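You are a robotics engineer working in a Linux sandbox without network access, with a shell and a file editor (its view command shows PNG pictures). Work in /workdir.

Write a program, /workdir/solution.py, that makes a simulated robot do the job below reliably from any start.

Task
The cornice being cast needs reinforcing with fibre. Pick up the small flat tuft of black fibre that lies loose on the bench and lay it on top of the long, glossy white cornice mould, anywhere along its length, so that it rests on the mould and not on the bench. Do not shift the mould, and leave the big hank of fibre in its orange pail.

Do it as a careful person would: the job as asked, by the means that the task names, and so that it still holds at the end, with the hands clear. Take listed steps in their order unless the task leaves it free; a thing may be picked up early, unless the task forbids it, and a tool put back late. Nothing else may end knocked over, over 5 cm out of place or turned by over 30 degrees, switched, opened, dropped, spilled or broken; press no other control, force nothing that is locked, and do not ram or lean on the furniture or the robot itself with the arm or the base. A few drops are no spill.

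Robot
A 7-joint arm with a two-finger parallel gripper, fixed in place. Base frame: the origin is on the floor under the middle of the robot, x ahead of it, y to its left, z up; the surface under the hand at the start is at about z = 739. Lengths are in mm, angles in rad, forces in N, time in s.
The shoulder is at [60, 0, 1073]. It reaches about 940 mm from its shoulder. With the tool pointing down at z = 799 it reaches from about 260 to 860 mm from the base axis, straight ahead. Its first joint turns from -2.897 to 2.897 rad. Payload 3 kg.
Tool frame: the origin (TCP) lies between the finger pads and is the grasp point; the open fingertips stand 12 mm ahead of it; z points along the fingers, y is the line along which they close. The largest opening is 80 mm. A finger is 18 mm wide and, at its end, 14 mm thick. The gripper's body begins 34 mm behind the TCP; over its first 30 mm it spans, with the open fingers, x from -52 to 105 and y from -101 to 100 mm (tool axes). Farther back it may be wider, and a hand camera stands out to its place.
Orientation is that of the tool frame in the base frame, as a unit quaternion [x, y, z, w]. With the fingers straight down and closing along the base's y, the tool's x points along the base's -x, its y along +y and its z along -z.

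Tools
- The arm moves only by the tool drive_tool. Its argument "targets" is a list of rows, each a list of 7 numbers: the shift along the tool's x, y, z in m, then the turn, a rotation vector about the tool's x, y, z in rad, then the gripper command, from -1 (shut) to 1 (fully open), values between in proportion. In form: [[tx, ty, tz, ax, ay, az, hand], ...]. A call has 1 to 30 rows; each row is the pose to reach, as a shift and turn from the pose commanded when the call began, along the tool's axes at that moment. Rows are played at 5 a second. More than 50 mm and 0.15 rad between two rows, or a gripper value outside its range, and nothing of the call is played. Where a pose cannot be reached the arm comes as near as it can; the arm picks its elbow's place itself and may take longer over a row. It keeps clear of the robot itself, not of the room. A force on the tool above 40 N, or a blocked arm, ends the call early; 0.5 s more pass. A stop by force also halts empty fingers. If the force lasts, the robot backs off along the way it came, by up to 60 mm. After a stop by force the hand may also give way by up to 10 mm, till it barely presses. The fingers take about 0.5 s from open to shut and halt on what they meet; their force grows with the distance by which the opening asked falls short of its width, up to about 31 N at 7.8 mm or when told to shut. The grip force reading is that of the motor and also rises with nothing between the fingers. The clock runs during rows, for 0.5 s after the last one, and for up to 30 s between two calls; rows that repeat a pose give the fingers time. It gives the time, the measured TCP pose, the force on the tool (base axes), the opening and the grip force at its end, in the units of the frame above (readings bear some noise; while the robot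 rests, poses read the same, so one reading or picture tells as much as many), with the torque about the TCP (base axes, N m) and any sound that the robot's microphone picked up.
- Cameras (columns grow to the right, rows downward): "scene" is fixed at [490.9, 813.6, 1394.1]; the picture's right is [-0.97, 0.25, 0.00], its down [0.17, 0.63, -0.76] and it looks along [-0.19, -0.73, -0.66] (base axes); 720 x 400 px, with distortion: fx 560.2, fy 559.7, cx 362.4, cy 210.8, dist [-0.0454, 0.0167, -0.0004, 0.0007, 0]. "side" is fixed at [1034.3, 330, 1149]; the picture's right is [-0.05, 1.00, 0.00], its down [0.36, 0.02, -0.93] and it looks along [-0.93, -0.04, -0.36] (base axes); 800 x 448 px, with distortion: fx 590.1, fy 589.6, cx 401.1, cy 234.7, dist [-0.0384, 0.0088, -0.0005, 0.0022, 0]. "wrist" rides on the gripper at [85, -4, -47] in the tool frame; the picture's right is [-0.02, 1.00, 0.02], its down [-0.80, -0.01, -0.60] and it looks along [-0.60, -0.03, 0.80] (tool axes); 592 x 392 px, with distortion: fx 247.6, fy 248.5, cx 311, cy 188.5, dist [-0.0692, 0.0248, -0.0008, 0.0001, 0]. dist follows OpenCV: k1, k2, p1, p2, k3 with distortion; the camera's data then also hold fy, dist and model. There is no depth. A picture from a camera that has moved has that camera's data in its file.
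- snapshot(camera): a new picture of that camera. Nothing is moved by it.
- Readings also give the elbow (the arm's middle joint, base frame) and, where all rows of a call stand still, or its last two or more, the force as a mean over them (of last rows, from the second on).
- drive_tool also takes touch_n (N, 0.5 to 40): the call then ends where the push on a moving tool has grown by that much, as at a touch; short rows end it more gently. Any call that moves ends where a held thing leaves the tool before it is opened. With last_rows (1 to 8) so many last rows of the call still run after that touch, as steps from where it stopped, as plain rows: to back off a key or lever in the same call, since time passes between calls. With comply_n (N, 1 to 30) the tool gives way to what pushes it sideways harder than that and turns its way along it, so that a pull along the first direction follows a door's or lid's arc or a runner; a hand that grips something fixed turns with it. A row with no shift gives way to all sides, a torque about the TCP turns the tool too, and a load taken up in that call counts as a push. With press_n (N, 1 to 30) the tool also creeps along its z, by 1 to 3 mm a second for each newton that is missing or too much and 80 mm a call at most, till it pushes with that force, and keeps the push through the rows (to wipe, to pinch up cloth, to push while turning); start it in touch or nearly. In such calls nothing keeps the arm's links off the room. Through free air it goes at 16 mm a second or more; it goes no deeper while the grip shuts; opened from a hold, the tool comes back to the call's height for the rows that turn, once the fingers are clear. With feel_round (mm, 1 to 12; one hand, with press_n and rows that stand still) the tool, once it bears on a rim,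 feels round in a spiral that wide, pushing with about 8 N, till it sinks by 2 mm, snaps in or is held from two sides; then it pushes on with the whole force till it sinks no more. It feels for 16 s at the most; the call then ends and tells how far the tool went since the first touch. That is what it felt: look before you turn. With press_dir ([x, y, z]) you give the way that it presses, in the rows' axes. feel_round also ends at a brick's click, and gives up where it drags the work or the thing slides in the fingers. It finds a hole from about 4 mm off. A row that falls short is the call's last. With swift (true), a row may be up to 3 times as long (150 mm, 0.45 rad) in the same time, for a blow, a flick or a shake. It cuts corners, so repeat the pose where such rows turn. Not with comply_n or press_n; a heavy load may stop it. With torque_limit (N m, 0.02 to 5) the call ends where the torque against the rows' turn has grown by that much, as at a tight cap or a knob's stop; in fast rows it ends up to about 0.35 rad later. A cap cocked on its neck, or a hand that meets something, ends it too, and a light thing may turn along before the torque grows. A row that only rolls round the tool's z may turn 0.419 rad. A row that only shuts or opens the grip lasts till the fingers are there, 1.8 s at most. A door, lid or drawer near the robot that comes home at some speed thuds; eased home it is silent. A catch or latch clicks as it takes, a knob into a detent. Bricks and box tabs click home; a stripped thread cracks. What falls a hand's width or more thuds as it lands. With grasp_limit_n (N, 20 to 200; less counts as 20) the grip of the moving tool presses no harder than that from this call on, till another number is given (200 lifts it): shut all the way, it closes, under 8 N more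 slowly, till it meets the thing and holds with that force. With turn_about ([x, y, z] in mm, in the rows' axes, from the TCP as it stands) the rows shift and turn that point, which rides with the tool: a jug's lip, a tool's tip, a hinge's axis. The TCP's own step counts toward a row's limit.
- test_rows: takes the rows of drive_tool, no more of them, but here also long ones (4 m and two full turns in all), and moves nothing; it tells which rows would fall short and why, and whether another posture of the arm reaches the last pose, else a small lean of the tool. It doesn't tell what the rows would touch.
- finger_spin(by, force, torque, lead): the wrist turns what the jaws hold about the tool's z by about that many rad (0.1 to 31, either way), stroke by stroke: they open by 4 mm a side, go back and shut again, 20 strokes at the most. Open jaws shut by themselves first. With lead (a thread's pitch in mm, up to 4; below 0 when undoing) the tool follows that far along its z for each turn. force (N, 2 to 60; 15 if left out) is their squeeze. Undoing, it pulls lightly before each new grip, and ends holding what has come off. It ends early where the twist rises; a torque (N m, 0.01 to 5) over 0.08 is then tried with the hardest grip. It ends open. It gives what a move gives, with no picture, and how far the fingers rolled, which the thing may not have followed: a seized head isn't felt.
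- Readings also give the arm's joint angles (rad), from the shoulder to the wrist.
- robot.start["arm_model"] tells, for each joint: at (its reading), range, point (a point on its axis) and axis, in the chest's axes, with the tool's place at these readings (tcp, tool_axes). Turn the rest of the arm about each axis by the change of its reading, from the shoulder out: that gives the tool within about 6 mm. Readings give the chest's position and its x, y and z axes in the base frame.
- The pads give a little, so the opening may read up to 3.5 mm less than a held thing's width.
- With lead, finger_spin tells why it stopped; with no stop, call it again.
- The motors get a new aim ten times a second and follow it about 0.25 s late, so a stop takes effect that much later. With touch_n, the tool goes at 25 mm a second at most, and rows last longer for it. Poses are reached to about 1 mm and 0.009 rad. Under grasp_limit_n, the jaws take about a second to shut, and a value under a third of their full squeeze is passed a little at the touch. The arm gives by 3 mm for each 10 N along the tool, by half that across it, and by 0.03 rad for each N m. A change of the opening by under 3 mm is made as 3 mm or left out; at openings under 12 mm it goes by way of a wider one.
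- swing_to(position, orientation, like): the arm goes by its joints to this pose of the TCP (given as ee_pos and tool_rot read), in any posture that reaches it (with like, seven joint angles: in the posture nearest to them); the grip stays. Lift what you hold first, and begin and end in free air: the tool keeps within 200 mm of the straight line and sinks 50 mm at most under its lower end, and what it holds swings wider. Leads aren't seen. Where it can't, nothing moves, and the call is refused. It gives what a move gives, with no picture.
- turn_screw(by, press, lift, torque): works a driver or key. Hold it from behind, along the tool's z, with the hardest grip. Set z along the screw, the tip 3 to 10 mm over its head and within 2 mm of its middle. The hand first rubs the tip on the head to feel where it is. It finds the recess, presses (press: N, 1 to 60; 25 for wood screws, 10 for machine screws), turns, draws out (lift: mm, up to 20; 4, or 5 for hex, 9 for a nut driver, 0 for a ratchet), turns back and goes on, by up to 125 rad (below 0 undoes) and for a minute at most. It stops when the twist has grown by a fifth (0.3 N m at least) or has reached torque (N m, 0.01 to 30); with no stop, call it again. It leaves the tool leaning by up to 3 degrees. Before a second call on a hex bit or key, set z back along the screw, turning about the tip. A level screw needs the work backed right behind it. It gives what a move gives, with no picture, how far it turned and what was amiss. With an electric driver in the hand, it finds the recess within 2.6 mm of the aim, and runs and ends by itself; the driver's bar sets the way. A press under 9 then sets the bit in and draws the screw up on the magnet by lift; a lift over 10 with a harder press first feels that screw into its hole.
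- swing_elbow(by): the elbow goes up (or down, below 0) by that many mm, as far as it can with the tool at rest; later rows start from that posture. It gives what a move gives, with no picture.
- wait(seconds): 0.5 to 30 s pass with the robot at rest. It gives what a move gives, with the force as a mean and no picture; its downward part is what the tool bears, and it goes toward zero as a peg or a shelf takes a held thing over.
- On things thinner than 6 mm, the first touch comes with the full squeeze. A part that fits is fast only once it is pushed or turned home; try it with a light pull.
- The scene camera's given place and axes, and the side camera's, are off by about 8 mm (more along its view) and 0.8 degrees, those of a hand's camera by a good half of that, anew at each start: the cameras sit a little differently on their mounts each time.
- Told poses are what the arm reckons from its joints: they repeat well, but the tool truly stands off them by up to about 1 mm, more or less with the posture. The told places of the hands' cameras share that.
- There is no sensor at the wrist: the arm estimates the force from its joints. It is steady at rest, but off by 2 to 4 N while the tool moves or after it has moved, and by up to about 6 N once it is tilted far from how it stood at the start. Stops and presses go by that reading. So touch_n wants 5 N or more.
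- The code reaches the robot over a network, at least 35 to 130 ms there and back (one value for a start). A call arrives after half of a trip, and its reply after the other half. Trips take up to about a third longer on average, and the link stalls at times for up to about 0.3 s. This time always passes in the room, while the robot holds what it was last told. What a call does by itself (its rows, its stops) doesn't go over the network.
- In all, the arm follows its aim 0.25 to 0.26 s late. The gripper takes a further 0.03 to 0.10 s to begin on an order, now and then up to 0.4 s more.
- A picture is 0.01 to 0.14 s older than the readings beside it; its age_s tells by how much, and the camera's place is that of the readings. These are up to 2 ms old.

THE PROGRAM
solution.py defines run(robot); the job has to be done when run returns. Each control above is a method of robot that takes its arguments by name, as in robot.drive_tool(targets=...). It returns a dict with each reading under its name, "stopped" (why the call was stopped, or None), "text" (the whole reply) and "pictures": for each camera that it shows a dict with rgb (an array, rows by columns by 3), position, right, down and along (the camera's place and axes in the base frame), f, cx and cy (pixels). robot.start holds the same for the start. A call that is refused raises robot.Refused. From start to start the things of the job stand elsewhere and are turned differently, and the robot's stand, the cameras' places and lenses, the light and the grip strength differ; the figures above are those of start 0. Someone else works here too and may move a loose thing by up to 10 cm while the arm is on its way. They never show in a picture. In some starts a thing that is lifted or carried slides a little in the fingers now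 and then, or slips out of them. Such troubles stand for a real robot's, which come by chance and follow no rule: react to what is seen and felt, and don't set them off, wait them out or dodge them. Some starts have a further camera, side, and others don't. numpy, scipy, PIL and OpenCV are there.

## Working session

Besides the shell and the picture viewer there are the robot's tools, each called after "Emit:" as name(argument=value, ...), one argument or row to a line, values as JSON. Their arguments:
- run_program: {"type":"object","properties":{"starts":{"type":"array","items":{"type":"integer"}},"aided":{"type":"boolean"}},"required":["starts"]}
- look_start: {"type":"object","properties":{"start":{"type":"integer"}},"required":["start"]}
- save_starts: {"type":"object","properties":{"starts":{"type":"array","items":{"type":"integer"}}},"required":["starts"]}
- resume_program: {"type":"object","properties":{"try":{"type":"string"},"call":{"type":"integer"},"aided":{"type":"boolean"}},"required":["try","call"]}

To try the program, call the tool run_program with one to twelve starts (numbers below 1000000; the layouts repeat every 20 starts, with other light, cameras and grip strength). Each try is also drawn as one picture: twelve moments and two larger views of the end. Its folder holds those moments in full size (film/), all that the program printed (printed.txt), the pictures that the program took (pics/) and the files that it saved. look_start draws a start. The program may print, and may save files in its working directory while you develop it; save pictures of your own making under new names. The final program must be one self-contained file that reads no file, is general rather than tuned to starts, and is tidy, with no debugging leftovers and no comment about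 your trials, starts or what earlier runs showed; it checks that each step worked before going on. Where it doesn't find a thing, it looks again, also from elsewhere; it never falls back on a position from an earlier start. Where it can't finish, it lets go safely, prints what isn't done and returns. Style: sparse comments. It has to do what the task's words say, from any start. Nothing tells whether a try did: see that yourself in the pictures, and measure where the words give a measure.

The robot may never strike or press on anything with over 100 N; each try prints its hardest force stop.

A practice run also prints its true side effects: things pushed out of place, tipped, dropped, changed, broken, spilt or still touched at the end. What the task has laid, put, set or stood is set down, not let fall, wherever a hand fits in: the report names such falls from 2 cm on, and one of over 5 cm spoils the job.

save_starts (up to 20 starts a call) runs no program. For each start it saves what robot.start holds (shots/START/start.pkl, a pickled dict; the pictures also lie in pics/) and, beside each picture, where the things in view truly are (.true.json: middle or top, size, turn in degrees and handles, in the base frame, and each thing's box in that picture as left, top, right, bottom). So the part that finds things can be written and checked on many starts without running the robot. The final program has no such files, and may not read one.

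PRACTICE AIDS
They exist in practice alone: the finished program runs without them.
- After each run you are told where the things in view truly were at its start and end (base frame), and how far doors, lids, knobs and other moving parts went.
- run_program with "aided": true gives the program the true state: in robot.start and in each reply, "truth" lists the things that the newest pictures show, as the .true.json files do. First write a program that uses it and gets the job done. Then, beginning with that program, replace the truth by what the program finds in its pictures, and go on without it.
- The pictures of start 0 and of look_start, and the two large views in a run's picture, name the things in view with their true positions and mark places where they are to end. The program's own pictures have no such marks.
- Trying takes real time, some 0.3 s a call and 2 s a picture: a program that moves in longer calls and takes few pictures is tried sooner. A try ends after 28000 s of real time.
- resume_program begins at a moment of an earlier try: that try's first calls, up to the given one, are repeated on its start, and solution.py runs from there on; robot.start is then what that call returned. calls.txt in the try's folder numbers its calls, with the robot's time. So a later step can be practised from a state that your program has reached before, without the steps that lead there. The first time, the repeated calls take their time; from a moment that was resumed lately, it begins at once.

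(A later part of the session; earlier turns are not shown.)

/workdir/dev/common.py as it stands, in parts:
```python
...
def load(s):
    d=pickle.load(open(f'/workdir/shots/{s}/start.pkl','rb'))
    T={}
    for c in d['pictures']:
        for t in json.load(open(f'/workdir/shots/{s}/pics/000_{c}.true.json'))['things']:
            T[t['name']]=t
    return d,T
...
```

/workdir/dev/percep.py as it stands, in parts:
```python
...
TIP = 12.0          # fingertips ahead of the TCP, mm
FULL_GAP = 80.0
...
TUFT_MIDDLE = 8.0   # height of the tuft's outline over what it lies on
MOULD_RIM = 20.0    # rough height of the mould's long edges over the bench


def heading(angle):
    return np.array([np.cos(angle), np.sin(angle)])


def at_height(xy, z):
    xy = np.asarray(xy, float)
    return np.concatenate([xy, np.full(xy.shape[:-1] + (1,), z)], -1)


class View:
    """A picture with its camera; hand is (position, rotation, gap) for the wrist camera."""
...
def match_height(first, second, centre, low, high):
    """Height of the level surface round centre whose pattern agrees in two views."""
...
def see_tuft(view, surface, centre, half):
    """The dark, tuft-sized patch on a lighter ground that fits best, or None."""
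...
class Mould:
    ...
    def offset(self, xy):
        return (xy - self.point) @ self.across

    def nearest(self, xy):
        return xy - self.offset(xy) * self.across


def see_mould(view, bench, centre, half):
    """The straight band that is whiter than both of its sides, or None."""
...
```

View /workdir/dev/x.png

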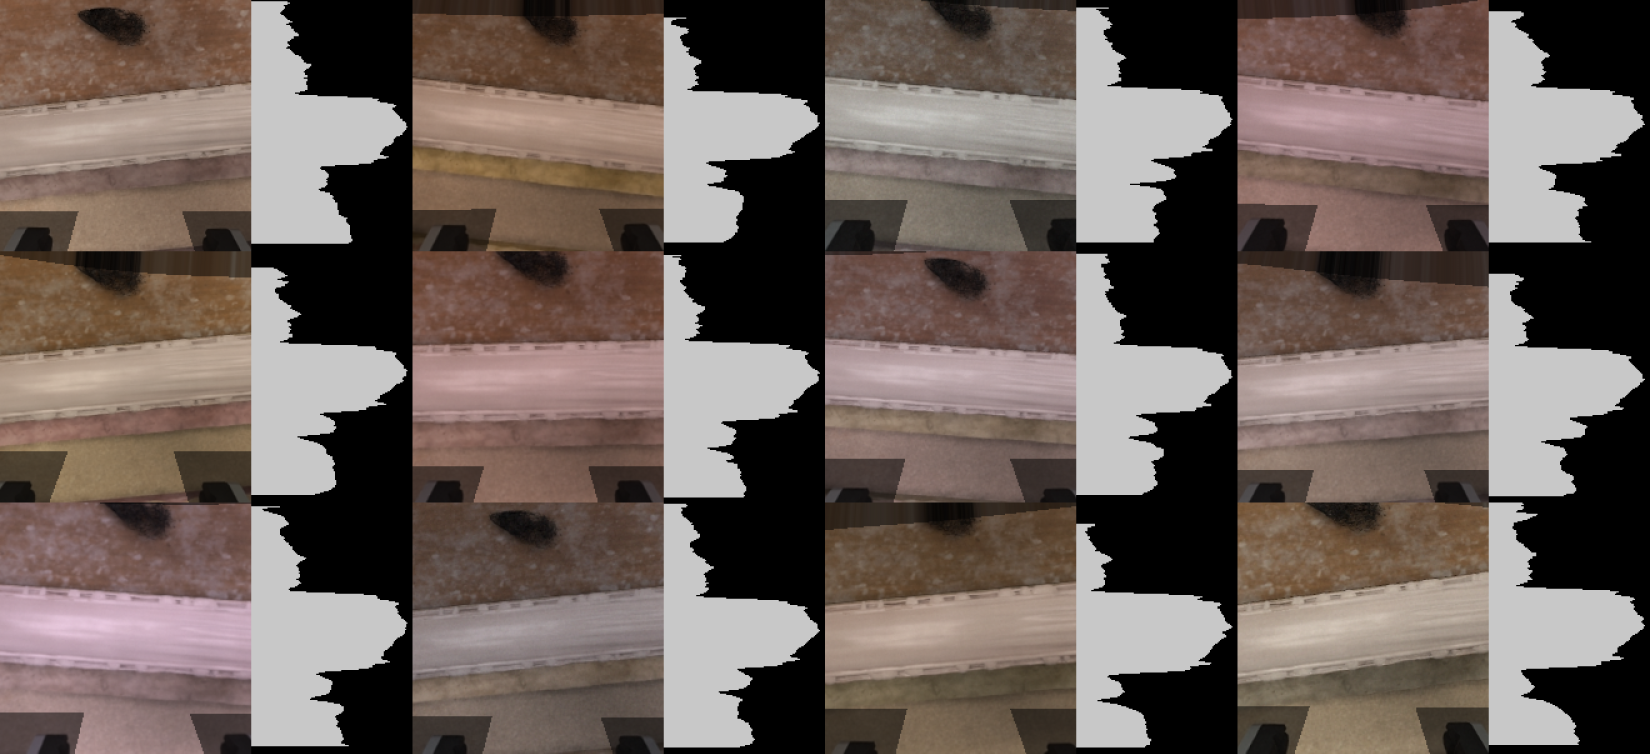

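```bash
cd /workdir; grep -v "global DBG" dev/percep.py > solution.py; python3 - <<'E'
s=open('solution.py').read()
s=s.replace('''MOULD_RIM = 20.0    # rough height of the mould's long edges over the bench
''','''MOULD_RIM = 20.0    # rough height of the mould's long edges over the bench
MOULD_CREST = 32.0  # rough height of its top
CLEARANCE = 16.0    # fingertips over that top while carrying
ATTEMPTS = 8


class Setback(Exception):
    """A step did not work."""
''')
s+='''

def pointing_down(yaw, tilt=0.0, roll=0.0):
    """Jaws closing across the heading yaw; tilt raises the camera and keeps the jaws level."""
    return Rotation.from_euler("ZYX", [yaw, np.pi + tilt, roll])


def easy_yaw(yaw):
    """Of the two headings along a line, the one that suits the wrist's range."""
    return (yaw + 0.35) % np.pi - 0.35


class Arm:
    def __init__(self, robot):
        self.robot = robot
        self.reading = robot.start
        self.opening = FULL_GAP
        model = robot.start["arm_model"]
        joints = np.array(model["point"])
        self.shoulder = robot.start["chest position"] + joints[1]
        wrist = self.rotation.inv().apply(joints[5] - model["tcp"])
        self.wrist_back, self.wrist_aside = -wrist[2], np.hypot(*wrist[:2])

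    @property
    def position(self):
        return np.array(self.reading["ee_pos"], float)

    @property
    def rotation(self):
        return Rotation.from_quat(self.reading["tool_rot"])

    @property
    def holding(self):
        return self.opening == 0 and (self.reading["finger_gap"] > 1
                                      or self.reading["grip_force"] > 8)

    def view(self, camera="wrist", pictures=None):
        pictures = pictures or self.robot.snapshot(camera=camera)["pictures"]
        hand = (self.position, self.rotation, self.reading["finger_gap"])
        return View(pictures[camera], hand if camera == "wrist" else None)

    def posture(self, position, yaw, least_tilt=0.0):
        """The least lean (tilt, roll) that keeps the elbow from folding up fully."""
        def cost(lean):
            shoulder = pointing_down(yaw, *lean).inv().apply(self.shoulder - position)
            span = np.hypot(np.hypot(*shoulder[:2]) - self.wrist_aside,
                            shoulder[2] + self.wrist_back)
            return lean[0] + 5 * abs(lean[1]) + max(210 - span, 0) / 10
        return min(((tilt, roll) for tilt in np.arange(least_tilt, 0.61, 0.05)
                    for roll in np.linspace(-0.25, 0.25, 11)), key=cost)

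    def drive(self, position, rotation, step, **options):
        shift = self.rotation.inv().apply(position - self.position)
        turn = (self.rotation.inv() * rotation).as_rotvec()
        count = int(max(np.linalg.norm(shift) / step, np.linalg.norm(turn) / 0.13)) + 1
        row = np.concatenate([shift / 1000, turn]) / count
        for done in range(0, count, 30):
            rows = [(row * k).tolist() + [2 * self.opening / FULL_GAP - 1]
                    for k in range(1, min(count - done, 30) + 1)]
            self.reading = self.robot.drive_tool(targets=rows, **options)
            if self.reading["stopped"]:
                break
            row[:3] = Rotation.from_rotvec(rows[-1][3:6]).inv().apply(row[:3])

    def move(self, position, rotation, step=40.0):
        self.drive(position, rotation, step)
        if np.linalg.norm(self.position - position) > 10:
            raise Setback(f"the hand did not arrive ({self.reading['stopped'] or 'out of reach'})")

    def rise(self, by, step=20.0):
        self.drive(self.position + [0, 0, by], self.rotation, step)

    def feel_down(self, lowest):
        """Lower the hand till a touch repeats itself; tells whether it did."""
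        target, rotation = at_height(self.position[:2], lowest), self.rotation
        for _ in range(6):
            before = self.position[2]
            self.drive(target, rotation, 2.0, touch_n=6)
            if not self.reading["stopped"]:
                break
            if before - self.position[2] < 1.5:
                return True
        return False

    def set_jaws(self, opening, rows=1):
        gaps = np.linspace(min(self.reading["finger_gap"], FULL_GAP), opening, rows + 1)[1:]
        self.opening = opening
        self.reading = self.robot.drive_tool(
            targets=[[0.0] * 6 + [float(2 * gap / FULL_GAP - 1)] for gap in (*gaps, opening)],
            grasp_limit_n=20)


class Job:
    def __init__(self, robot):
        self.arm = Arm(robot)
        self.start_views = {name: self.arm.view(name, robot.start["pictures"])
                            for name in robot.start["pictures"]}
        self.look_height = self.arm.position[2]
        self.bench = None            # height as the wrist camera sees it
        self.lowest_touch = np.inf   # TCP height with the fingertips on the bench
        self.mould = None

    def look_down(self, spot):
        """A wrist picture from above spot, or as near to it as is safe."""
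        place = np.array([max(spot[0] + 55, 370), np.clip(spot[1], -450, 500)])
        place *= min(1, 740 / np.linalg.norm(place))
        if self.arm.position[2] < self.look_height - 130:
            self.arm.rise(self.look_height - 120 - self.arm.position[2])
        self.arm.move(at_height(place, self.look_height), pointing_down(0, 0.45))
        return self.arm.view()

    def places_to_look(self, views, surface):
        """Likely spots in these views, best first, then a sweep of the work area."""
        hints = [see_tuft(view, surface, np.array([500.0, 0.0]), 520) for view in views]
        hints = [hint for hint in hints if hint and 150 < hint.centre[0] < 850]
        hints = sorted(hints, key=lambda hint: hint.oddness - sum(
            np.linalg.norm(hint.centre - other.centre) < 130 for other in hints))
        sweep = [np.array([x, y], float) for x in (360, 600) for y in (0, 330, -330)]
        return [hint.centre for hint in hints] + sweep

    def survey(self):
        """Find the tuft, and the bench's height round it from two wrist pictures."""
        spots = self.places_to_look(self.start_views.values(), self.look_height - 265)
        for _ in range(14):
            if not spots:
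                break
            spot = spots.pop(0)
            first, second = (self.look_down(spot + [0, side]) for side in (-60, 60))
            z = match_height(first, second, spot, self.look_height - 480, self.look_height - 90)
            tuft = z and see_tuft(second, z, spot, 300)
            if not tuft or tuft.oddness > 1.5:
                continue
            if np.linalg.norm(tuft.centre - spot) < 110:
                self.bench, self.look_height = z, z + 250
                return tuft
            spots.insert(0, tuft.centre)
        raise Setback("the tuft was not found")

    def find_tuft(self, near):
        if self.bench is None:
            return self.survey()

        def spots():
            yield near
            fixed = [self.arm.view(name) for name in self.start_views if name != "wrist"]
            yield from self.places_to_look(fixed, self.bench)

        for spot in spots():
            tuft = see_tuft(self.look_down(spot), self.bench, spot, 280)
            if tuft and tuft.oddness < 1.5:
                return tuft
        raise Setback("the tuft was not found")

    def find_mould(self, near):
        """Spot the mould from near the tuft, then measure it from straight above."""
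        def guesses():
            yield self.mould or see_mould(self.arm.view(), self.bench, near, 380)
            for shift in ((150, 0), (150, 200), (150, -200), (300, 0), (-100, 0)):
                yield see_mould(self.look_down(near + shift), self.bench, near + shift, 300)

        for guess in filter(None, guesses()):
            spot = guess.nearest(near)
            mould = see_mould(self.look_down(spot), self.bench, spot, 240)
            if mould and abs(mould.offset(spot)) < 40:
                return mould
        raise Setback("the mould was not found")

    def from_mould(self, xy):
        """Distance from the mould's nearer edge; negative on top of it."""
        return abs(self.mould.offset(xy)) - self.mould.width / 2

    def surface_under(self, xy):
        return self.bench + np.interp(self.from_mould(xy), [-35, 0, 25], [MOULD_CREST, MOULD_RIM, 0])

    def hover_over(self, tuft):
        """Look from close above till the tuft is seen where it was expected."""
        for _ in range(4):
            surface, yaw = self.surface_under(tuft.centre), easy_yaw(tuft.yaw)
            above = at_height(tuft.centre, surface + 120)
            self.arm.drive(above, pointing_down(yaw, *self.arm.posture(above, yaw, 0.35)), 40.0)
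            expected, tuft = tuft, see_tuft(self.arm.view(), surface, tuft.centre, 200)
            if tuft is None:
                break
            if tuft.whole and np.linalg.norm(tuft.centre - expected.centre) < 25:
                return tuft
        raise Setback("the tuft is no longer where it was seen")

    def pick(self, tuft):
        """Pinch the tuft across its middle; gives the lean of the hand that holds it level."""
        arm = self.arm
        tuft = self.hover_over(tuft)
        surface, yaw = self.surface_under(tuft.centre), easy_yaw(tuft.yaw)
        jaw_line = heading(yaw + np.pi / 2)
        room = self.from_mould(tuft.centre)
        outward = np.sign(self.mould.offset(tuft.centre)) * self.mould.across
        # Beside the mould, stand off so that the nearer finger gets down past its edge.
        stand_off = np.interp(room, [10, 25, 50, 65], [0, 10, 10, 0])
        spot = tuft.centre + stand_off * (outward @ jaw_line) * jaw_line
        lean = arm.posture(at_height(spot, surface + TIP + 30), yaw)
        highest = self.bench + (MOULD_CREST if room < 70 else 0)
        arm.move(at_height(spot, highest + TIP + 32 + 50 * abs(lean[1])), pointing_down(yaw, *lean))

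        below = see_tuft(arm.view(), surface, tuft.centre, 130)
        if below is None or np.linalg.norm(below.centre - tuft.centre) > 25 \\
                or abs((below.centre - tuft.centre) @ jaw_line) > 12:
            raise Setback("the tuft is not between the fingers")

        # On uneven ground one finger lands first: narrow the jaws and sink by stages.
        uneven = -35 < room < 70 or abs(lean[1]) > 0.01
        for opening in (FULL_GAP, 66, 54, 42, 30) if uneven else (FULL_GAP,):
            if opening != arm.opening:
                arm.set_jaws(opening)
            if not arm.feel_down(self.bench - 25):
                raise Setback("nothing was felt under the tuft")
            self.lowest_touch = min(self.lowest_touch, arm.position[2])
            arm.rise(2)
        arm.set_jaws(0)
        self.check_hold("the jaws shut on nothing")
        return lean

    def check_hold(self, complaint="the tuft slipped out"):
        if not self.arm.holding:
            raise Setback(complaint)

    def lay(self, lean):
        """Carry the tuft low to the mould's middle line and set it down lengthwise."""
        arm = self.arm
        height = max(self.lowest_touch + MOULD_CREST, arm.position[2]) + CLEARANCE
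        arm.move(at_height(arm.position[:2], height), arm.rotation, 12.0)
        self.check_hold()
        spot = self.mould.nearest(arm.position[:2])
        arm.move(at_height(spot, height), pointing_down(easy_yaw(self.mould.yaw), *lean), 18.0)
        self.check_hold()
        touched = arm.feel_down(min(self.lowest_touch, self.bench + TIP))
        self.check_hold()
        if not touched:
            self.mould = None
            raise Setback("the mould was not felt under the tuft")
        self.let_go()
        return spot

    def let_go(self):
        self.arm.rise(1.5)
        self.arm.set_jaws(FULL_GAP, rows=6)

    def check_laid(self, spot):
        view = self.look_down(spot)
        mould = see_mould(view, self.bench, spot, 240) or self.mould
        tuft = see_tuft(view, self.bench + MOULD_CREST, spot, 200)
        if tuft is None:
            raise Setback("the tuft is not seen on the mould")
        print("DBG laid", mould.offset(tuft.centre), np.abs(mould.offset(tuft.cells)).max(), mould.width, tuft.length, tuft.width, tuft.oddness)
        if abs(mould.offset(tuft.centre)) > 0.15 * mould.width \\
                or np.abs(mould.offset(tuft.cells)).max() > mould.width / 2:
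            raise Setback("the tuft does not lie well on top of the mould")

    def empty_hand(self):
        """Set down whatever is held, open the jaws and lift them clear."""
        if self.arm.holding:
            self.arm.feel_down(self.bench - 25)
            self.let_go()
        if self.bench is not None and self.arm.position[2] < self.bench + 100:
            self.arm.rise(self.bench + 110 - self.arm.position[2])
        if self.arm.opening != FULL_GAP:
            self.arm.set_jaws(FULL_GAP)

    def attempt(self):
        tuft = self.find_tuft(self.arm.position[:2])
        self.mould = self.find_mould(tuft.centre)
        print("DBG seen", self.bench, tuft.centre.round(), round(np.degrees(tuft.yaw)), round(tuft.oddness, 2), self.mould)
        lean = self.pick(tuft)
        print("DBG held", self.arm.position, np.round(lean, 2), self.arm.reading["finger_gap"], self.arm.reading["grip_force"], self.arm.reading["elbow"])
        self.check_laid(self.lay(lean))


def run(robot):
    job = Job(robot)
    for _ in range(ATTEMPTS):
        try:
            job.attempt()
        except (Setback, robot.Refused) as trouble:
            print(f"Setback: {trouble}.")
            job.empty_hand()
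        else:
            print("Done: the tuft lies on top of the mould.")
            return
    print("Not done: the tuft could not be laid on the mould.")
'''
open('solution.py','w').write(s)
E
python3 -c "
import solution as S, numpy as np, pickle
from scipy.spatial.transform import Rotation as Rot
a=S.pointing_down(.7,.3,.1); b=Rot.from_euler('z', .7) * Rot.from_quat([0, 1, 0, 0]) * Rot.from_euler('y', .3)* Rot.from_euler('x', .1)
print((a.inv()*b).magnitude())
class R: start=pickle.load(open('shots/0/start.pkl','rb'))
A=S.Arm(R); print(A.shoulder,A.wrist_back,A.wrist_aside)
for p in ([356,26,880],[321,151,830],[300,26,880],[256,26,880],[221,151,830],[292,-62,815]): print(p,A.posture(np.array(p),1.25))
"
```

```text
3.5821094699185227e-16
[6.000e+01 1.000e-01 1.073e+03] 207.10000000000002 88.00323857677056
[356, 26, 880] (np.float64(0.0), np.float64(0.0))
[321, 151, 830] (np.float64(0.0), np.float64(0.0))
[300, 26, 880] (np.float64(0.5), np.float64(0.0))
[256, 26, 880] (np.float64(0.6000000000000001), np.float64(-0.15))
[221, 151, 830] (np.float64(0.4), np.float64(0.0))
[292, -62, 815] (np.float64(0.55), np.float64(-0.09999999999999998))
```

Emit:
run_program(
  starts=[20,21,22,23,24,25,26,27,28,29],
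)

```text
start 20: the program ran to its end; ended at 36 s after 24 calls; force stops 0; side effects: none; picture: runs/005_start20/film.png
truly, at the start (base frame, mm): tuft of black fibre middle [370.0, 176.0, 746.0]; front cornice mould middle [534.0, 367.0, 754.0], turned -87.0 degrees
truly, at the end (base frame, mm): tuft of black fibre middle [543.0, 180.0, 775.0]; front cornice mould middle [534.0, 367.0, 754.0], turned -87.0 degrees
DBG seen 729.8 [371. 168.] 70 0.58 Mould(point=array([542.92656317, 167.00243976]), yaw=np.float64(1.610066234964769), width=104.0)
DBG held [375.9 173.  753.5] [0. 0.] 6.6 11.4 [206.0, 115.0, 1342.0]
DBG laid 1.3491366406712597 24.53113429040431 106.0 106.20059270310718 45.97679815224137 0.7983190741588955
Done: the tuft lies on top of the mould.

start 21: the program ran to its end; ended at 39 s after 24 calls; force stops 0; side effects: none; picture: runs/005_start21/film.png
truly, at the start (base frame, mm): tuft of black fibre middle [392.0, -62.0, 779.0]; front cornice mould middle [551.0, 148.0, 788.0], turned -84.0 degrees
truly, at the end (base frame, mm): tuft of black fibre middle [569.0, -41.0, 810.0]; front cornice mould middle [551.0, 148.0, 788.0], turned -84.0 degrees
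DBG seen 778.2 [390. -67.] 74 0.49 Mould(point=array([568.51243305, -48.04679992]), yaw=np.float64(1.6816247342965365), width=110.0)
DBG held [393.2 -68.5 786.3] [0. 0.] 5.7 18.5 [204.1, 25.1, 1364.8]
DBG laid -1.6568920811814083 25.394978238040107 110.0 113.0262393131637 49.761912067423395 0.6181925432929379
Done: the tuft lies on top of the mould.

start 22: the program ran to its end; ended at 37 s after 24 calls; force stops 0; side effects: none; picture: runs/005_start22/film.png
truly, at the start (base frame, mm): tuft of black fibre middle [378.0, 80.0, 764.0]; front cornice mould middle [559.0, 271.0, 773.0], turned -90.0 degrees
truly, at the end (base frame, mm): tuft of black fibre middle [556.0, 80.0, 795.0]; front cornice mould middle [559.0, 271.0, 773.0], turned -90.0 degrees
DBG seen 753.7 [373.  74.] 68 0.5 Mould(point=array([555.79291622,  74.01548121]), yaw=np.float64(1.5611970159089277), width=110.0)
DBG held [378.9  74.1 771.7] [0. 0.] 5.2 22.3 [205.8, 46.0, 1361.8]
DBG laid -0.9277388482250702 23.306067478053976 112.0 112.0079040703947 46.97539243020026 0.7039229212942715
Done: the tuft lies on top of the mould.

start 23: the program ran to its end; ended at 32 s after 24 calls; force stops 0; side effects: none; picture: runs/005_start23/film.png
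truly, at the start (base frame, mm): tuft of black fibre middle [417.0, 90.0, 750.0]; front cornice mould middle [604.0, 260.0, 759.0], turned -94.0 degrees
truly, at the end (base frame, mm): tuft of black fibre middle [585.0, 79.0, 780.0]; front cornice mould middle [604.0, 260.0, 759.0], turned -94.0 degrees
DBG seen 737.0 [413.  87.] 63 0.6 Mould(point=array([584.46560113,  75.05547756]), yaw=np.float64(1.498365162837132), width=106.0)
DBG held [417.1  85.3 758. ] [0. 0.] 6.8 11.8 [237.2, 36.0, 1344.9]
DBG laid -3.2069074629965724 26.009566318993855 106.0 108.08168377793923 47.311581377202515 0.7207686244288585
Done: the tuft lies on top of the mould.

start 24: the program ran to its end; ended at 38 s after 24 calls; force stops 0; side effects: none; picture: runs/005_start24/film.png
truly, at the start (base frame, mm): tuft of black fibre middle [336.0, 131.0, 758.0]; front cornice mould middle [496.0, 329.0, 767.0], turned -85.0 degrees
truly, at the end (base frame, mm): tuft of black fibre middle [509.0, 141.0, 788.0]; front cornice mould middle [496.0, 329.0, 767.0], turned -85.0 degrees
DBG seen 746.0999999999999 [336. 124.] 71 0.56 Mould(point=array([509.56731078, 137.31408592]), yaw=np.float64(1.6467181492566498), width=106.0)
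DBG held [342.3 129.4 766. ] [0. 0.] 8.2 8.8 [196.1, 79.1, 1359.1]
DBG laid -0.405108638778384 24.02067686492897 108.0 108.88962689838789 47.46926867641844 0.7164305681241152
Done: the tuft lies on top of the mould.

start 25: the program ran to its end; ended at 40 s after 24 calls; force stops 0; side effects: none; picture: runs/005_start25/film.png
truly, at the start (base frame, mm): tuft of black fibre middle [371.0, 112.0, 860.0]; front cornice mould middle [586.0, 309.0, 870.0], turned -94.0 degrees
truly, at the end (base frame, mm): tuft of black fibre middle [572.0, 96.0, 894.0]; front cornice mould middle [586.0, 309.0, 870.0], turned -94.0 degrees
DBG seen 852.2 [371. 102.] 64 0.47 Mould(point=array([570.5736641,  87.9287437]), yaw=np.float64(1.5018558213411206), width=120.0)
DBG held [378.  107.5 867.7] [0. 0.] 6.2 18.2 [83.0, 14.1, 1399.0]
DBG laid 3.184520259126835 31.51066997067172 122.0 125.96769463189848 55.13691372854396 0.4224605901398944
Done: the tuft lies on top of the mould.

start 26: the program ran to its end; ended at 37 s after 24 calls; force stops 1, the hardest at 40 N; side effects: none; picture: runs/005_start26/film.png
truly, at the start (base frame, mm): tuft of black fibre middle [351.0, 104.0, 756.0]; front cornice mould middle [509.0, 307.0, 764.0], turned -84.0 degrees
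truly, at the end (base frame, mm): tuft of black fibre middle [525.0, 121.0, 786.0]; front cornice mould middle [509.0, 307.0, 764.0], turned -84.0 degrees
DBG seen 748.2 [351. 100.] 72 0.57 Mould(point=array([527.37865114,  99.74872414]), yaw=np.float64(1.6694074295325763), width=108.0)
DBG held [352.5 102.2 763.7] [0. 0.] 4.9 23.2 [208.0, 62.1, 1356.9]
DBG laid 1.0145304003160998 25.080307457920288 108.0 108.85559095368131 46.377341579088124 0.7672864519623743
Done: the tuft lies on top of the mould.

start 27: the program ran to its end; ended at 37 s after 24 calls; force stops 0; side effects: none; picture: runs/005_start27/film.png
truly, at the start (base frame, mm): tuft of black fibre middle [352.0, 147.0, 861.0]; front cornice mould middle [530.0, 413.0, 871.0], turned -84.0 degrees
truly, at the end (base frame, mm): tuft of black fibre middle [557.0, 171.0, 896.0]; front cornice mould middle [530.0, 413.0, 871.0], turned -84.0 degrees
DBG seen 857.0 [354. 149.] 74 0.44 Mould(point=array([555.78346644, 170.04747381]), yaw=np.float64(1.6763887465405536), width=122.0)
DBG held [347.6 145.  868. ] [0. 0.] 6.2 17.4 [135.9, -148.0, 1354.0]
DBG laid 4.857330578755533 34.398507082526145 122.0 126.59261611729072 55.7953584956806 0.41519276547175715
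Done: the tuft lies on top of the mould.

start 28: the program ran to its end; ended at 36 s after 24 calls; force stops 0; side effects: none; picture: runs/005_start28/film.png
truly, at the start (base frame, mm): tuft of black fibre middle [347.0, 137.0, 879.0]; front cornice mould middle [523.0, 375.0, 889.0], turned -83.0 degrees
truly, at the end (base frame, mm): tuft of black fibre middle [545.0, 160.0, 913.0]; front cornice mould middle [523.0, 375.0, 889.0], turned -83.0 degrees
DBG seen 870.2 [344. 129.] 74 0.52 Mould(point=array([545.86359346, 152.62480372]), yaw=np.float64(1.6886060513045138), width=122.0)
DBG held [351.1 133.4 886.2] [0. 0.] 5.9 22.1 [44.0, 2.9, 1399.0]
DBG laid -1.711183058611502 29.662517468316565 126.0 129.44548984047074 56.09094303907898 0.42115067359997804
Done: the tuft lies on top of the mould.

start 29: the program ran to its end; ended at 34 s after 24 calls; force stops 1, the hardest at 45 N; side effects: none; picture: runs/005_start29/film.png
truly, at the start (base frame, mm): tuft of black fibre middle [365.0, 155.0, 752.0]; front cornice mould middle [525.0, 358.0, 760.0], turned -85.0 degrees
truly, at the end (base frame, mm): tuft of black fibre middle [534.0, 173.0, 782.0]; front cornice mould middle [525.0, 358.0, 760.0], turned -85.0 degrees
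DBG seen 741.8 [360. 153.] 72 0.5 Mould(point=array([534.8751591 , 169.26359585]), yaw=np.float64(1.662426112524599), width=108.0)
DBG held [363.2 146.9 759.4] [0. 0.] 5.9 15.8 [219.0, 64.8, 1351.0]
DBG laid -6.0395674745866295 30.120709122487124 108.0 110.79232597484759 48.11683003470648 0.693270408226522
Done: the tuft lies on top of the mould.
```

```bash
cd /workdir; cp solution.py dev/main.py; cat > dev/logwrap.py <<'E'


_run = run
class _Spy:
    def __init__(s, robot):
        s._r = robot; s.start = robot.start; s.Refused = robot.Refused; s.f = open('spy.txt', 'w')
    def snapshot(s, **k):
        print('snap', k, file=s.f, flush=True)
        return s._r.snapshot(**k)
    def __getattr__(s, n): return getattr(s._r, n)
    def drive_tool(s, targets, **k):
        r = s._r.drive_tool(targets=targets, **k)
        std = ('time','ee_pos','tool_rot','contact_force','ft_torque','finger_gap','grip_force','joint','elbow','chest')
        extra = [l[:170] for l in r['text'].split('\n') if not l.startswith(std)]
        print(r['time'], len(targets), np.round(np.array(targets[-1])*[1000,1000,1000,1,1,1,1],1).tolist(), k, '->', r['ee_pos'], 'F', r['contact_force'], 'g', r['finger_gap'], r['grip_force'], 'el', np.round(r['elbow']).tolist(), '|', str(r['stopped'])[:60], '|', extra, file=s.f, flush=True)
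        s.last = r
        return r
def run(robot):
    spy = _Spy(robot)
    if 'prelude' in globals(): prelude(spy)
    _run(spy)
E
cat dev/main.py dev/logwrap.py > solution.py; cat runs/005_start26/calls.txt | tr '\n' ';'
```

```text
1 2.8 s drive_tool;2 2.9 s snapshot;3 4.4 s drive_tool;4 4.5 s snapshot;5 5.0 s snapshot;6 7.0 s drive_tool;7 7.1 s snapshot;8 9.8 s drive_tool;9 10.0 s snapshot;10 11.4 s drive_tool;11 11.6 s snapshot;12 15.6 s drive_tool;13 16.7 s drive_tool;14 17.5 s drive_tool;15 20.9 s drive_tool;16 22.3 s drive_tool;17 24.9 s drive_tool;18 27.7 s drive_tool;19 28.9 s drive_tool;20 29.7 s drive_tool;21 32.3 s drive_tool;22 33.9 s drive_tool;23 37.3 s drive_tool;24 37.5 s snapshot;
```

Emit:
run_program(
  starts=[26,29],
)

```text
start 26: the program ran to its end; ended at 37 s after 24 calls; force stops 0; side effects: none; picture: runs/006_start26/film.png
truly, at the start (base frame, mm): tuft of black fibre middle [351.0, 104.0, 756.0]; front cornice mould middle [509.0, 307.0, 764.0], turned -84.0 degrees
truly, at the end (base frame, mm): tuft of black fibre middle [526.0, 121.0, 786.0]; front cornice mould middle [509.0, 307.0, 764.0], turned -84.0 degrees
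DBG seen 748.2 [351. 100.] 73 0.56 Mould(point=array([527.32946435,  99.26784072]), yaw=np.float64(1.6694074295325763), width=108.0)
DBG held [353.1 101.2 763.7] [0. 0.] 4.9 24.2 [206.9, 63.0, 1358.0]
DBG laid 0.572542817989843 24.65552925374259 108.0 106.89214857126761 47.72123179231812 0.7610458973154413
Done: the tuft lies on top of the mould.

start 29: the program ran to its end; ended at 34 s after 24 calls; force stops 0; side effects: none; picture: runs/006_start29/film.png
truly, at the start (base frame, mm): tuft of black fibre middle [365.0, 155.0, 752.0]; front cornice mould middle [525.0, 358.0, 760.0], turned -85.0 degrees
truly, at the end (base frame, mm): tuft of black fibre middle [536.0, 173.0, 782.0]; front cornice mould middle [525.0, 358.0, 760.0], turned -85.0 degrees
DBG seen 741.8 [360. 153.] 72 0.51 Mould(point=array([535.81943996, 169.32528422]), yaw=np.float64(1.662426112524599), width=106.0)
DBG held [363.6 147.  759.2] [0. 0.] 7.4 9.7 [218.9, 65.2, 1350.8]
DBG laid -3.782669016108213 26.495105741991367 108.0 108.70521731087356 47.887305256066384 0.6987749473883643
Done: the tuft lies on top of the mould.
```

```bash
cd /workdir; cat runs/006_start2*/spy.txt | cut -c1-420
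```

```text
2.7 9 [-92.7, -346.8, 0.0, 0.0, 0.4, 0.0, 1.0] {} -> [369.2, 39.7, 968.2] F [0.3, 3.4, -0.2] g 80.2 0.0 el [55.0, -57.0, 1394.0] | None | []
snap {'camera': 'wrist'}
4.2 4 [-0.4, 120.7, -0.5, -0.0, 0.0, -0.0, 1.0] {} -> [370.3, 161.5, 968.4] F [0.4, 1.1, 0.0] g 80.2 0.1 el [88.0, -20.0, 1398.0] | None | []
snap {'camera': 'wrist'}
snap {'camera': 'wrist'}
6.8 6 [-171.9, -62.7, -115.9, -0.0, 0.0, -0.0, 1.0] {} -> [575.8, 97.8, 998.0] F [-0.2, 2.1, -0.1] g 80.2 0.1 el [217.0, 69.0, 1351.0] | None | []
snap {'camera': 'wrist'}
9.6 10 [144.8, 1.1, 215.1, 0.5, -0.1, -1.2, 1.0] {} -> [350.9, 100.0, 866.9] F [0.2, 0.8, -0.4] g 80.2 0.1 el [98.0, -7.0, 1397.0] | None | []
snap {'camera': 'wrist'}
11.2 3 [-27.0, -0.5, 69.7, -0.0, -0.3, 0.0, 1.0] {} -> [352.4, 100.7, 793.6] F [0.1, 0.7, 0.7] g 80.2 0.2 el [163.0, 54.0, 1378.0] | None | []
snap {'camera': 'wrist'}
15.6 30 [-0.1, -0.2, 58.7, 0.0, 0.0, 0.0, 1.0] {'touch_n': 6} -> [353.0, 100.9, 761.8] F [-0.1, 1.3, 1.7] g 79.8 0.0 el [209.0, 66.0, 1356.0] | stopped in row 18: the force on the tool changed by as much  | ["stopped in row 18: the force on the tool changed by as much as was asked; the commanded pose now lies on the row's line, as far along as the tool got"]
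16.7 20 [0.2, 0.4, 38.6, -0.0, -0.0, -0.0, 1.0] {'touch_n': 6} -> [353.0, 100.8, 761.9] F [0.3, 0.9, 0.7] g 80.2 0.0 el [209.0, 66.0, 1356.0] | stopped in row 3: the force on the tool changed by as much a | ["stopped in row 3: the force on the tool changed by as much as was asked; the commanded pose now lies on the row's line, as far along as the tool got"]
17.5 1 [0.0, 0.0, -2.0, 0.0, 0.0, 0.0, 1.0] {} -> [353.1, 100.8, 763.7] F [0.1, 1.0, -0.1] g 80.2 0.1 el [206.0, 65.0, 1358.0] | None | []
20.9 2 [0.0, 0.0, 0.0, 0.0, 0.0, 0.0, -1.0] {'grasp_limit_n': 20} -> [353.1, 101.2, 763.7] F [0.1, 1.1, 0.1] g 4.9 24.2 el [207.0, 63.0, 1358.0] | None | ['mean force: [0.12, 1.19, 0.0]']
22.3 4 [-0.2, 0.1, -46.2, 0.0, 0.0, 0.0, -1.0] {} -> [353.0, 101.0, 809.4] F [0.6, 1.1, -0.7] g 5.3 18.4 el [144.0, 35.0, 1387.0] | None | []
24.9 10 [-67.0, -159.8, -0.7, 0.0, 0.0, -0.4, -1.0] {} -> [525.6, 118.1, 810.5] F [-0.8, 0.8, 0.1] g 5.3 18.0 el [225.0, 72.0, 1345.0] | None | []
27.9 26 [-0.1, -0.0, 50.3, 0.0, 0.0, 0.0, -1.0] {'touch_n': 6} -> [525.9, 118.1, 791.8] F [0.1, 1.0, 1.9] g 5.3 18.7 el [239.0, 77.0, 1335.0] | stopped in row 12: the force on the tool changed by as much  | ["stopped in row 12: the force on the tool changed by as much as was asked; the commanded pose now lies on the row's line, as far along as the tool got"]
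29.1 16 [-0.1, 0.3, 31.6, 0.0, 0.0, 0.0, -1.0] {'touch_n': 6} -> [525.9, 118.2, 791.8] F [0.4, 0.8, 1.8] g 5.3 17.9 el [239.0, 77.0, 1335.0] | stopped in row 3: the force on the tool changed by as much a | ["stopped in row 3: the force on the tool changed by as much as was asked; the commanded pose now lies on the row's line, as far along as the tool got"]
29.9 1 [0.0, 0.0, -1.5, 0.0, 0.0, 0.0, -1.0] {} -> [525.6, 118.1, 792.6] F [0.3, 0.5, 1.0] g 5.3 18.5 el [238.0, 77.0, 1336.0] | None | []
32.3 7 [0.0, 0.0, 0.0, 0.0, 0.0, 0.0, 1.0] {'grasp_limit_n': 20} -> [525.7, 118.1, 793.3] F [0.5, 0.7, 0.6] g 80.2 0.0 el [238.0, 76.0, 1336.0] | None | ['mean force: [0.49, 0.75, 0.65]']
33.9 5 [0.2, 0.0, -84.9, 0.0, 0.0, 0.0, 1.0] {} -> [525.3, 118.1, 878.0] F [-0.1, 2.2, -1.5] g 80.2 0.2 el [179.0, 45.0, 1374.0] | None | []
37.3 14 [6.1, -54.8, -120.2, -0.4, 0.3, 1.6, 1.0] {} -> [581.1, 117.7, 998.1] F [1.1, 1.2, 0.1] g 80.2 0.1 el [223.0, 68.0, 1348.0] | None | []
snap {'camera': 'wrist'}
1.8 5 [92.7, -142.4, 0.0, 0.0, 0.4, -0.0, 1.0] {} -> [422.3, 76.2, 1005.1] F [0.4, -0.1, 0.7] g 79.9 0.1 el [85.0, -2.0, 1399.0] | None | []
snap {'camera': 'wrist'}
3.2 4 [-0.5, 120.0, 0.4, 0.0, 0.0, 0.0, 1.0] {} -> [422.3, 196.7, 1004.5] F [-2.0, 1.7, -0.7] g 79.9 0.0 el [113.0, 24.0, 1394.0] | None | []
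snap {'camera': 'wrist'}
snap {'camera': 'wrist'}
5.5 5 [-157.4, -27.9, -61.3, -0.0, 0.0, 0.0, 1.0] {} -> [591.4, 167.3, 990.9] F [-0.9, 1.4, -0.7] g 79.9 0.1 el [244.0, 54.0, 1338.0] | None | []
snap {'camera': 'wrist'}
8.3 10 [151.6, -15.4, 217.7, 0.5, -0.1, -1.2, 1.0] {} -> [358.1, 153.8, 861.9] F [-0.5, -1.8, 0.2] g 79.9 0.0 el [114.0, 36.0, 1393.0] | None | []
snap {'camera': 'wrist'}
9.6 3 [-21.1, -6.3, 73.3, 0.0, -0.3, 0.0, 1.0] {} -> [363.4, 147.4, 786.0] F [-1.7, -0.3, 2.0] g 79.9 0.1 el [189.0, 48.0, 1369.0] | None | []
snap {'camera': 'wrist'}
13.4 30 [-0.4, -0.1, 59.3, 0.0, 0.0, 0.0, 1.0] {'touch_n': 6} -> [363.3, 147.2, 757.1] F [-0.2, -0.4, 3.8] g 79.9 0.0 el [221.0, 66.0, 1349.0] | stopped in row 16: the force on the tool changed by as much  | ["stopped in row 16: the force on the tool changed by as much as was asked; the commanded pose now lies on the row's line, as far along as the tool got"]
14.6 21 [-0.3, -0.0, 40.3, -0.0, 0.0, -0.0, 1.0] {'touch_n': 6} -> [363.6, 147.1, 757.1] F [-10.6, -4.1, 28.1] g 79.9 0.1 el [221.0, 66.0, 1349.0] | stopped in row 3: the force on the tool changed by as much a | ["stopped in row 3: the force on the tool changed by as much as was asked; the commanded pose now lies on the row's line, as far along as the tool got"]
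15.4 1 [0.0, -0.0, -2.0, 0.0, 0.0, 0.0, 1.0] {} -> [363.6, 147.1, 759.2] F [-0.1, 1.0, 0.9] g 79.9 0.2 el [219.0, 65.0, 1351.0] | None | []
17.5 2 [0.0, 0.0, 0.0, 0.0, 0.0, 0.0, -1.0] {'grasp_limit_n': 20} -> [363.6, 147.0, 759.2] F [0.0, 0.9, 0.7] g 7.4 9.7 el [219.0, 65.0, 1351.0] | None | ['mean force: [0.0, 0.94, 0.71]']
18.9 4 [0.2, 0.0, -45.9, 0.0, 0.0, 0.0, -1.0] {} -> [363.6, 147.2, 805.1] F [-1.1, 1.0, -0.1] g 7.4 10.1 el [165.0, 40.0, 1380.0] | None | []
21.7 10 [-68.0, -159.6, -0.6, 0.0, -0.0, -0.4, -1.0] {} -> [537.1, 162.7, 805.5] F [-0.1, 1.1, 0.9] g 7.4 10.9 el [253.0, 33.0, 1335.0] | None | []
24.6 26 [-0.0, 0.1, 51.7, 0.0, 0.0, 0.0, -1.0] {'touch_n': 6} -> [536.2, 163.0, 787.1] F [-1.3, -0.9, 1.8] g 7.8 10.7 el [265.0, 36.0, 1325.0] | stopped in row 12: the force on the tool changed by as much  | ["stopped in row 12: the force on the tool changed by as much as was asked; the commanded pose now lies on the row's line, as far along as the tool got"]
25.7 17 [0.4, -0.8, 33.3, 0.0, -0.0, -0.0, -1.0] {'touch_n': 6} -> [536.3, 162.9, 787.0] F [-1.7, -0.4, 4.6] g 7.8 11.3 el [265.0, 36.0, 1325.0] | stopped in row 3: the force on the tool changed by as much a | ["stopped in row 3: the force on the tool changed by as much as was asked; the commanded pose now lies on the row's line, as far along as the tool got"]
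26.5 1 [0.0, -0.0, -1.5, 0.0, 0.0, 0.0, -1.0] {} -> [536.4, 163.2, 788.6] F [-0.8, -0.1, 1.0] g 7.4 10.4 el [264.0, 35.0, 1326.0] | None | []
28.5 7 [0.0, 0.0, 0.0, 0.0, 0.0, 0.0, 1.0] {'grasp_limit_n': 20} -> [536.4, 163.2, 788.5] F [-0.9, 0.0, 0.8] g 79.9 0.0 el [264.0, 35.0, 1326.0] | None | ['mean force: [-0.86, -0.09, 0.88]']
30.1 5 [0.0, -0.2, -83.3, 0.0, 0.0, 0.0, 1.0] {} -> [535.6, 162.7, 871.8] F [-0.9, -0.2, -0.6] g 79.9 0.0 el [205.0, 27.0, 1365.0] | None | []
33.5 14 [4.4, -56.0, -119.8, -0.4, 0.3, 1.6, 1.0] {} -> [592.7, 163.8, 992.2] F [-1.2, 0.0, 0.2] g 79.9 0.0 el [247.0, 40.0, 1338.0] | None | []
snap {'camera': 'wrist'}
```

```bash
cd /workdir; cat dev/main.py dev/logwrap.py > solution.py; cat >> solution.py <<'E'
def _run(robot):
    arm = Arm(robot)
    R = pointing_down(1.25)
    arm.move(np.array([380, 10, 900.]), R)
    arm.move(np.array([380, 10, 770.]), R)
    for step in (2,1,1,1,.6,.6,.6):
        arm.drive(np.array([380,10,745.]), R, step, touch_n=5); z = arm.position[2]
        arm.rise(6)
    for d in (0,1,2,3):
        arm.drive(np.array([380,10,z-d]), R, 1)
        print(d, arm.reading['contact_force'], robot.wait(seconds=1)['contact_force'])
        arm.rise(10); arm.move(np.array([380,10,z+5]), R)
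    arm.rise(80)
E
```

```text
(no output)
```

Emit:
run_program(
  starts=[29],
  aided=true,
)

```text
start 29: the program ran to its end; ended at 50 s after 33 calls; force stops 4, the hardest at 40 N; side effects: none; picture: runs/007_start29/film.png
truly, at the start (base frame, mm): tuft of black fibre middle [365.0, 155.0, 752.0]; front cornice mould middle [525.0, 358.0, 760.0], turned -85.0 degrees
truly, at the end (base frame, mm): tuft of black fibre middle [365.0, 155.0, 752.0]; front cornice mould middle [525.0, 358.0, 760.0], turned -85.0 degrees
0 [0.0, 1.7, 0.5] [0.0, 1.7, 0.5]
1 [-0.4, 0.3, -0.9] [-0.4, 0.3, -0.7]
2 [-2.5, 1.2, 1.6] [-0.9, 0.9, 2.6]
3 [-3.7, 2.2, 11.1] [-3.1, 2.0, 10.6]
```

```bash
cd /workdir; grep touch_n runs/007_start29/spy.txt | cut -c1-190
```

```text
6.3 13 [0.6, 0.3, 25.4, -0.0, -0.0, -0.0, 1.0] {'touch_n': 5} -> [380.0, 9.9, 757.3] F [0.5, -1.3, -0.1] g 79.9 0.1 el [230.0, 24.0, 1351.0] | stopped in row 9: the force on the tool changed
9.4 18 [-0.2, -0.1, 17.9, -0.0, -0.0, -0.0, 1.0] {'touch_n': 5} -> [379.9, 9.9, 757.2] F [-0.7, -1.3, 0.4] g 79.9 0.0 el [230.0, 24.0, 1351.0] | stopped in row 9: the force on the tool chang
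12.3 19 [0.5, 0.0, 18.1, -0.0, -0.0, 0.0, 1.0] {'touch_n': 5} -> [380.1, 10.4, 757.5] F [-1.1, 0.1, 0.6] g 79.9 0.0 el [230.0, 24.0, 1351.0] | stopped in row 8: the force on the tool passed 
15.3 18 [0.2, -0.3, 17.9, -0.0, -0.0, 0.0, 1.0] {'touch_n': 5} -> [379.8, 10.3, 757.1] F [0.1, 0.8, 0.8] g 79.9 0.0 el [230.0, 24.0, 1351.0] | stopped in row 8: the force on the tool changed
19.4 30 [-0.0, -0.2, 17.9, -0.0, -0.0, 0.0, 1.0] {'touch_n': 5} -> [380.3, 10.9, 757.5] F [-0.2, 0.4, 4.0] g 79.9 0.1 el [230.0, 24.0, 1351.0] | stopped in row 14: the force on the tool pass
23.3 30 [0.4, 0.2, 17.9, -0.0, -0.0, 0.0, 1.0] {'touch_n': 5} -> [380.3, 10.6, 757.3] F [-1.6, -0.2, 2.4] g 79.9 0.2 el [230.0, 24.0, 1351.0] | stopped in row 12: the force on the tool chang
27.2 30 [0.6, -0.1, 17.8, -0.0, -0.0, 0.0, 1.0] {'touch_n': 5} -> [379.9, 11.0, 757.3] F [-1.0, 0.0, 3.8] g 79.9 0.2 el [230.0, 24.0, 1351.0] | stopped in row 13: the force on the tool chang
```

```bash
cd /workdir; sed -E 's/ el \[[^]]*\] \|[^|]*\|/ /; s/g 79.9 ...//' runs/007_start29/spy.txt | cut -c1-290
```

```text
2.6 10 [135.0, -208.8, 104.8, -0.0, -0.0, -1.3, 1.0] {} -> [379.7, 9.4, 899.6] F [-1.9, -1.0, -0.6]   []
4.0 4 [-0.5, -0.3, 129.6, 0.0, 0.0, 0.0, 1.0] {} -> [380.5, 10.5, 770.4] F [-0.6, -1.0, 1.0]   []
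6.3 13 [0.6, 0.3, 25.4, -0.0, -0.0, -0.0, 1.0] {'touch_n': 5} -> [380.0, 9.9, 757.3] F [0.5, -1.3, -0.1]   ["stopped in row 9: the force on the tool changed by as much as was asked; the commanded pose now lies on the row's line, as far along as the tool got"]
7.1 1 [0.0, 0.0, -6.0, 0.0, 0.0, 0.0, 1.0] {} -> [379.9, 9.9, 762.9] F [0.8, 0.8, -1.0]   []
9.4 18 [-0.2, -0.1, 17.9, -0.0, -0.0, -0.0, 1.0] {'touch_n': 5} -> [379.9, 9.9, 757.2] F [-0.7, -1.3, 0.4]   ["stopped in row 9: the force on the tool changed by as much as was asked; the commanded pose now lies on the row's line, as far along as the tool got"]
10.1 1 [0.0, -0.0, -6.0, 0.0, 0.0, 0.0, 1.0] {} -> [380.2, 10.5, 763.1] F [-1.3, 1.5, -1.4]   []
12.3 19 [0.5, 0.0, 18.1, -0.0, -0.0, 0.0, 1.0] {'touch_n': 5} -> [380.1, 10.4, 757.5] F [-1.1, 0.1, 0.6]   ['stops so far: 1, the hardest at 40 N', 'stopped in row 8: the force on the tool passed its limit at 40 N (the readings are from after the stop); the commanded pose is now the measur
13.1 1 [0.0, 0.0, -6.0, 0.0, 0.0, 0.0, 1.0] {} -> [379.8, 10.3, 762.9] F [-1.0, 0.1, 0.7]   ['stops so far: 1, the hardest at 40 N']
15.3 18 [0.2, -0.3, 17.9, -0.0, -0.0, 0.0, 1.0] {'touch_n': 5} -> [379.8, 10.3, 757.1] F [0.1, 0.8, 0.8]   ['stops so far: 1, the hardest at 40 N', "stopped in row 8: the force on the tool changed by as much as was asked; the commanded pose now lies on the row's line, as far along as the t
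16.1 1 [0.0, -0.0, -6.0, 0.0, 0.0, 0.0, 1.0] {} -> [379.8, 10.1, 763.5] F [0.3, 0.1, 1.6]   ['stops so far: 1, the hardest at 40 N']
19.4 30 [-0.0, -0.2, 17.9, -0.0, -0.0, 0.0, 1.0] {'touch_n': 5} -> [380.3, 10.9, 757.5] F [-0.2, 0.4, 4.0]   ['stops so far: 2, the hardest at 40 N', 'stopped in row 14: the force on the tool passed its limit at 40 N (the readings are from after the stop); the commanded pose is now the mea
20.2 1 [0.0, 0.0, -6.0, 0.0, 0.0, 0.0, 1.0] {} -> [380.3, 10.4, 763.5] F [0.9, -0.6, -0.2]   ['stops so far: 2, the hardest at 40 N']
23.3 30 [0.4, 0.2, 17.9, -0.0, -0.0, 0.0, 1.0] {'touch_n': 5} -> [380.3, 10.6, 757.3] F [-1.6, -0.2, 2.4]   ['stops so far: 2, the hardest at 40 N', "stopped in row 12: the force on the tool changed by as much as was asked; the commanded pose now lies on the row's line, as far along as the
24.1 1 [0.0, -0.0, -6.0, 0.0, 0.0, 0.0, 1.0] {} -> [380.1, 10.7, 762.8] F [0.0, -1.0, -0.2]   ['stops so far: 2, the hardest at 40 N']
27.2 30 [0.6, -0.1, 17.8, -0.0, -0.0, 0.0, 1.0] {'touch_n': 5} -> [379.9, 11.0, 757.3] F [-1.0, 0.0, 3.8]   ['stops so far: 2, the hardest at 40 N', "stopped in row 13: the force on the tool changed by as much as was asked; the commanded pose now lies on the row's line, as far along as the
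28.0 1 [0.0, -0.0, -6.0, 0.0, 0.0, 0.0, 1.0] {} -> [380.0, 10.9, 762.8] F [-0.5, 1.0, 1.1]   ['stops so far: 2, the hardest at 40 N']
29.8 6 [0.8, -0.3, 5.5, -0.0, -0.0, 0.0, 1.0] {} -> [380.7, 9.9, 758.1] F [0.0, 1.7, 0.5]   ['stops so far: 2, the hardest at 40 N']
32.3 1 [0.0, -0.0, -10.0, 0.0, 0.0, 0.0, 1.0] {} -> [380.1, 9.1, 768.2] F [-0.4, -0.5, 0.4]   ['stops so far: 2, the hardest at 40 N']
33.1 1 [-0.8, 0.4, 5.9, -0.0, -0.0, 0.0, 1.0] {} -> [379.9, 10.9, 762.2] F [0.2, 0.0, 0.5]   ['stops so far: 2, the hardest at 40 N']
34.9 6 [0.9, -0.4, 5.9, 0.0, 0.0, -0.0, 1.0] {} -> [380.3, 11.0, 757.3] F [-0.4, 0.3, -0.9]   ['stops so far: 3, the hardest at 40 N', 'stopped in row 6: the force on the tool passed its limit at 40 N (the readings are from after the stop); the commanded pose is now the measured one']
37.3 1 [0.0, 0.0, -10.0, 0.0, 0.0, 0.0, 1.0] {} -> [380.0, 10.9, 766.9] F [-0.3, 0.7, -0.1]   ['stops so far: 3, the hardest at 40 N']
38.2 1 [0.8, -0.3, 4.6, 0.0, -0.0, 0.0, 1.0] {} -> [380.7, 10.0, 762.2] F [-1.5, -1.0, 0.6]   ['stops so far: 3, the hardest at 40 N']
40.4 7 [0.2, 0.7, 6.9, -0.0, 0.0, 0.0, 1.0] {} -> [379.6, 9.7, 757.2] F [-2.5, 1.2, 1.6]   ['stops so far: 4, the hardest at 40 N', 'stopped in row 7: the force on the tool passed its limit at 40 N (the readings are from after the stop); the commanded pose is now the measured one']
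42.7 1 [0.0, 0.0, -10.0, 0.0, 0.0, 0.0, 1.0] {} -> [379.9, 9.8, 767.4] F [-0.3, -0.3, 0.1]   ['stops so far: 4, the hardest at 40 N']
43.5 1 [-0.2, -0.0, 5.1, 0.0, -0.0, 0.0, 1.0] {} -> [379.9, 10.0, 762.4] F [0.6, 0.2, 2.9]   ['stops so far: 4, the hardest at 40 N']
45.9 9 [-0.1, -0.1, 8.1, 0.0, -0.0, 0.0, 1.0] {} -> [380.2, 10.0, 757.2] F [-3.7, 2.2, 11.1]   ['stops so far: 4, the hardest at 40 N']
48.2 1 [-0.0, 0.0, -10.0, 0.0, 0.0, 0.0, 1.0] {} -> [379.8, 9.8, 763.6] F [-0.2, 0.0, -0.5]   ['stops so far: 4, the hardest at 40 N']
49.0 1 [-0.2, -0.1, 1.3, 0.0, 0.0, 0.0, 1.0] {} -> [380.5, 10.7, 762.4] F [0.3, -0.7, 0.8]   ['stops so far: 4, the hardest at 40 N']
50.4 4 [-0.2, 0.0, -80.0, 0.0, 0.0, 0.0, 1.0] {} -> [379.2, 11.0, 842.6] F [-1.1, 1.3, 0.9]   ['stops so far: 4, the hardest at 40 N']
```

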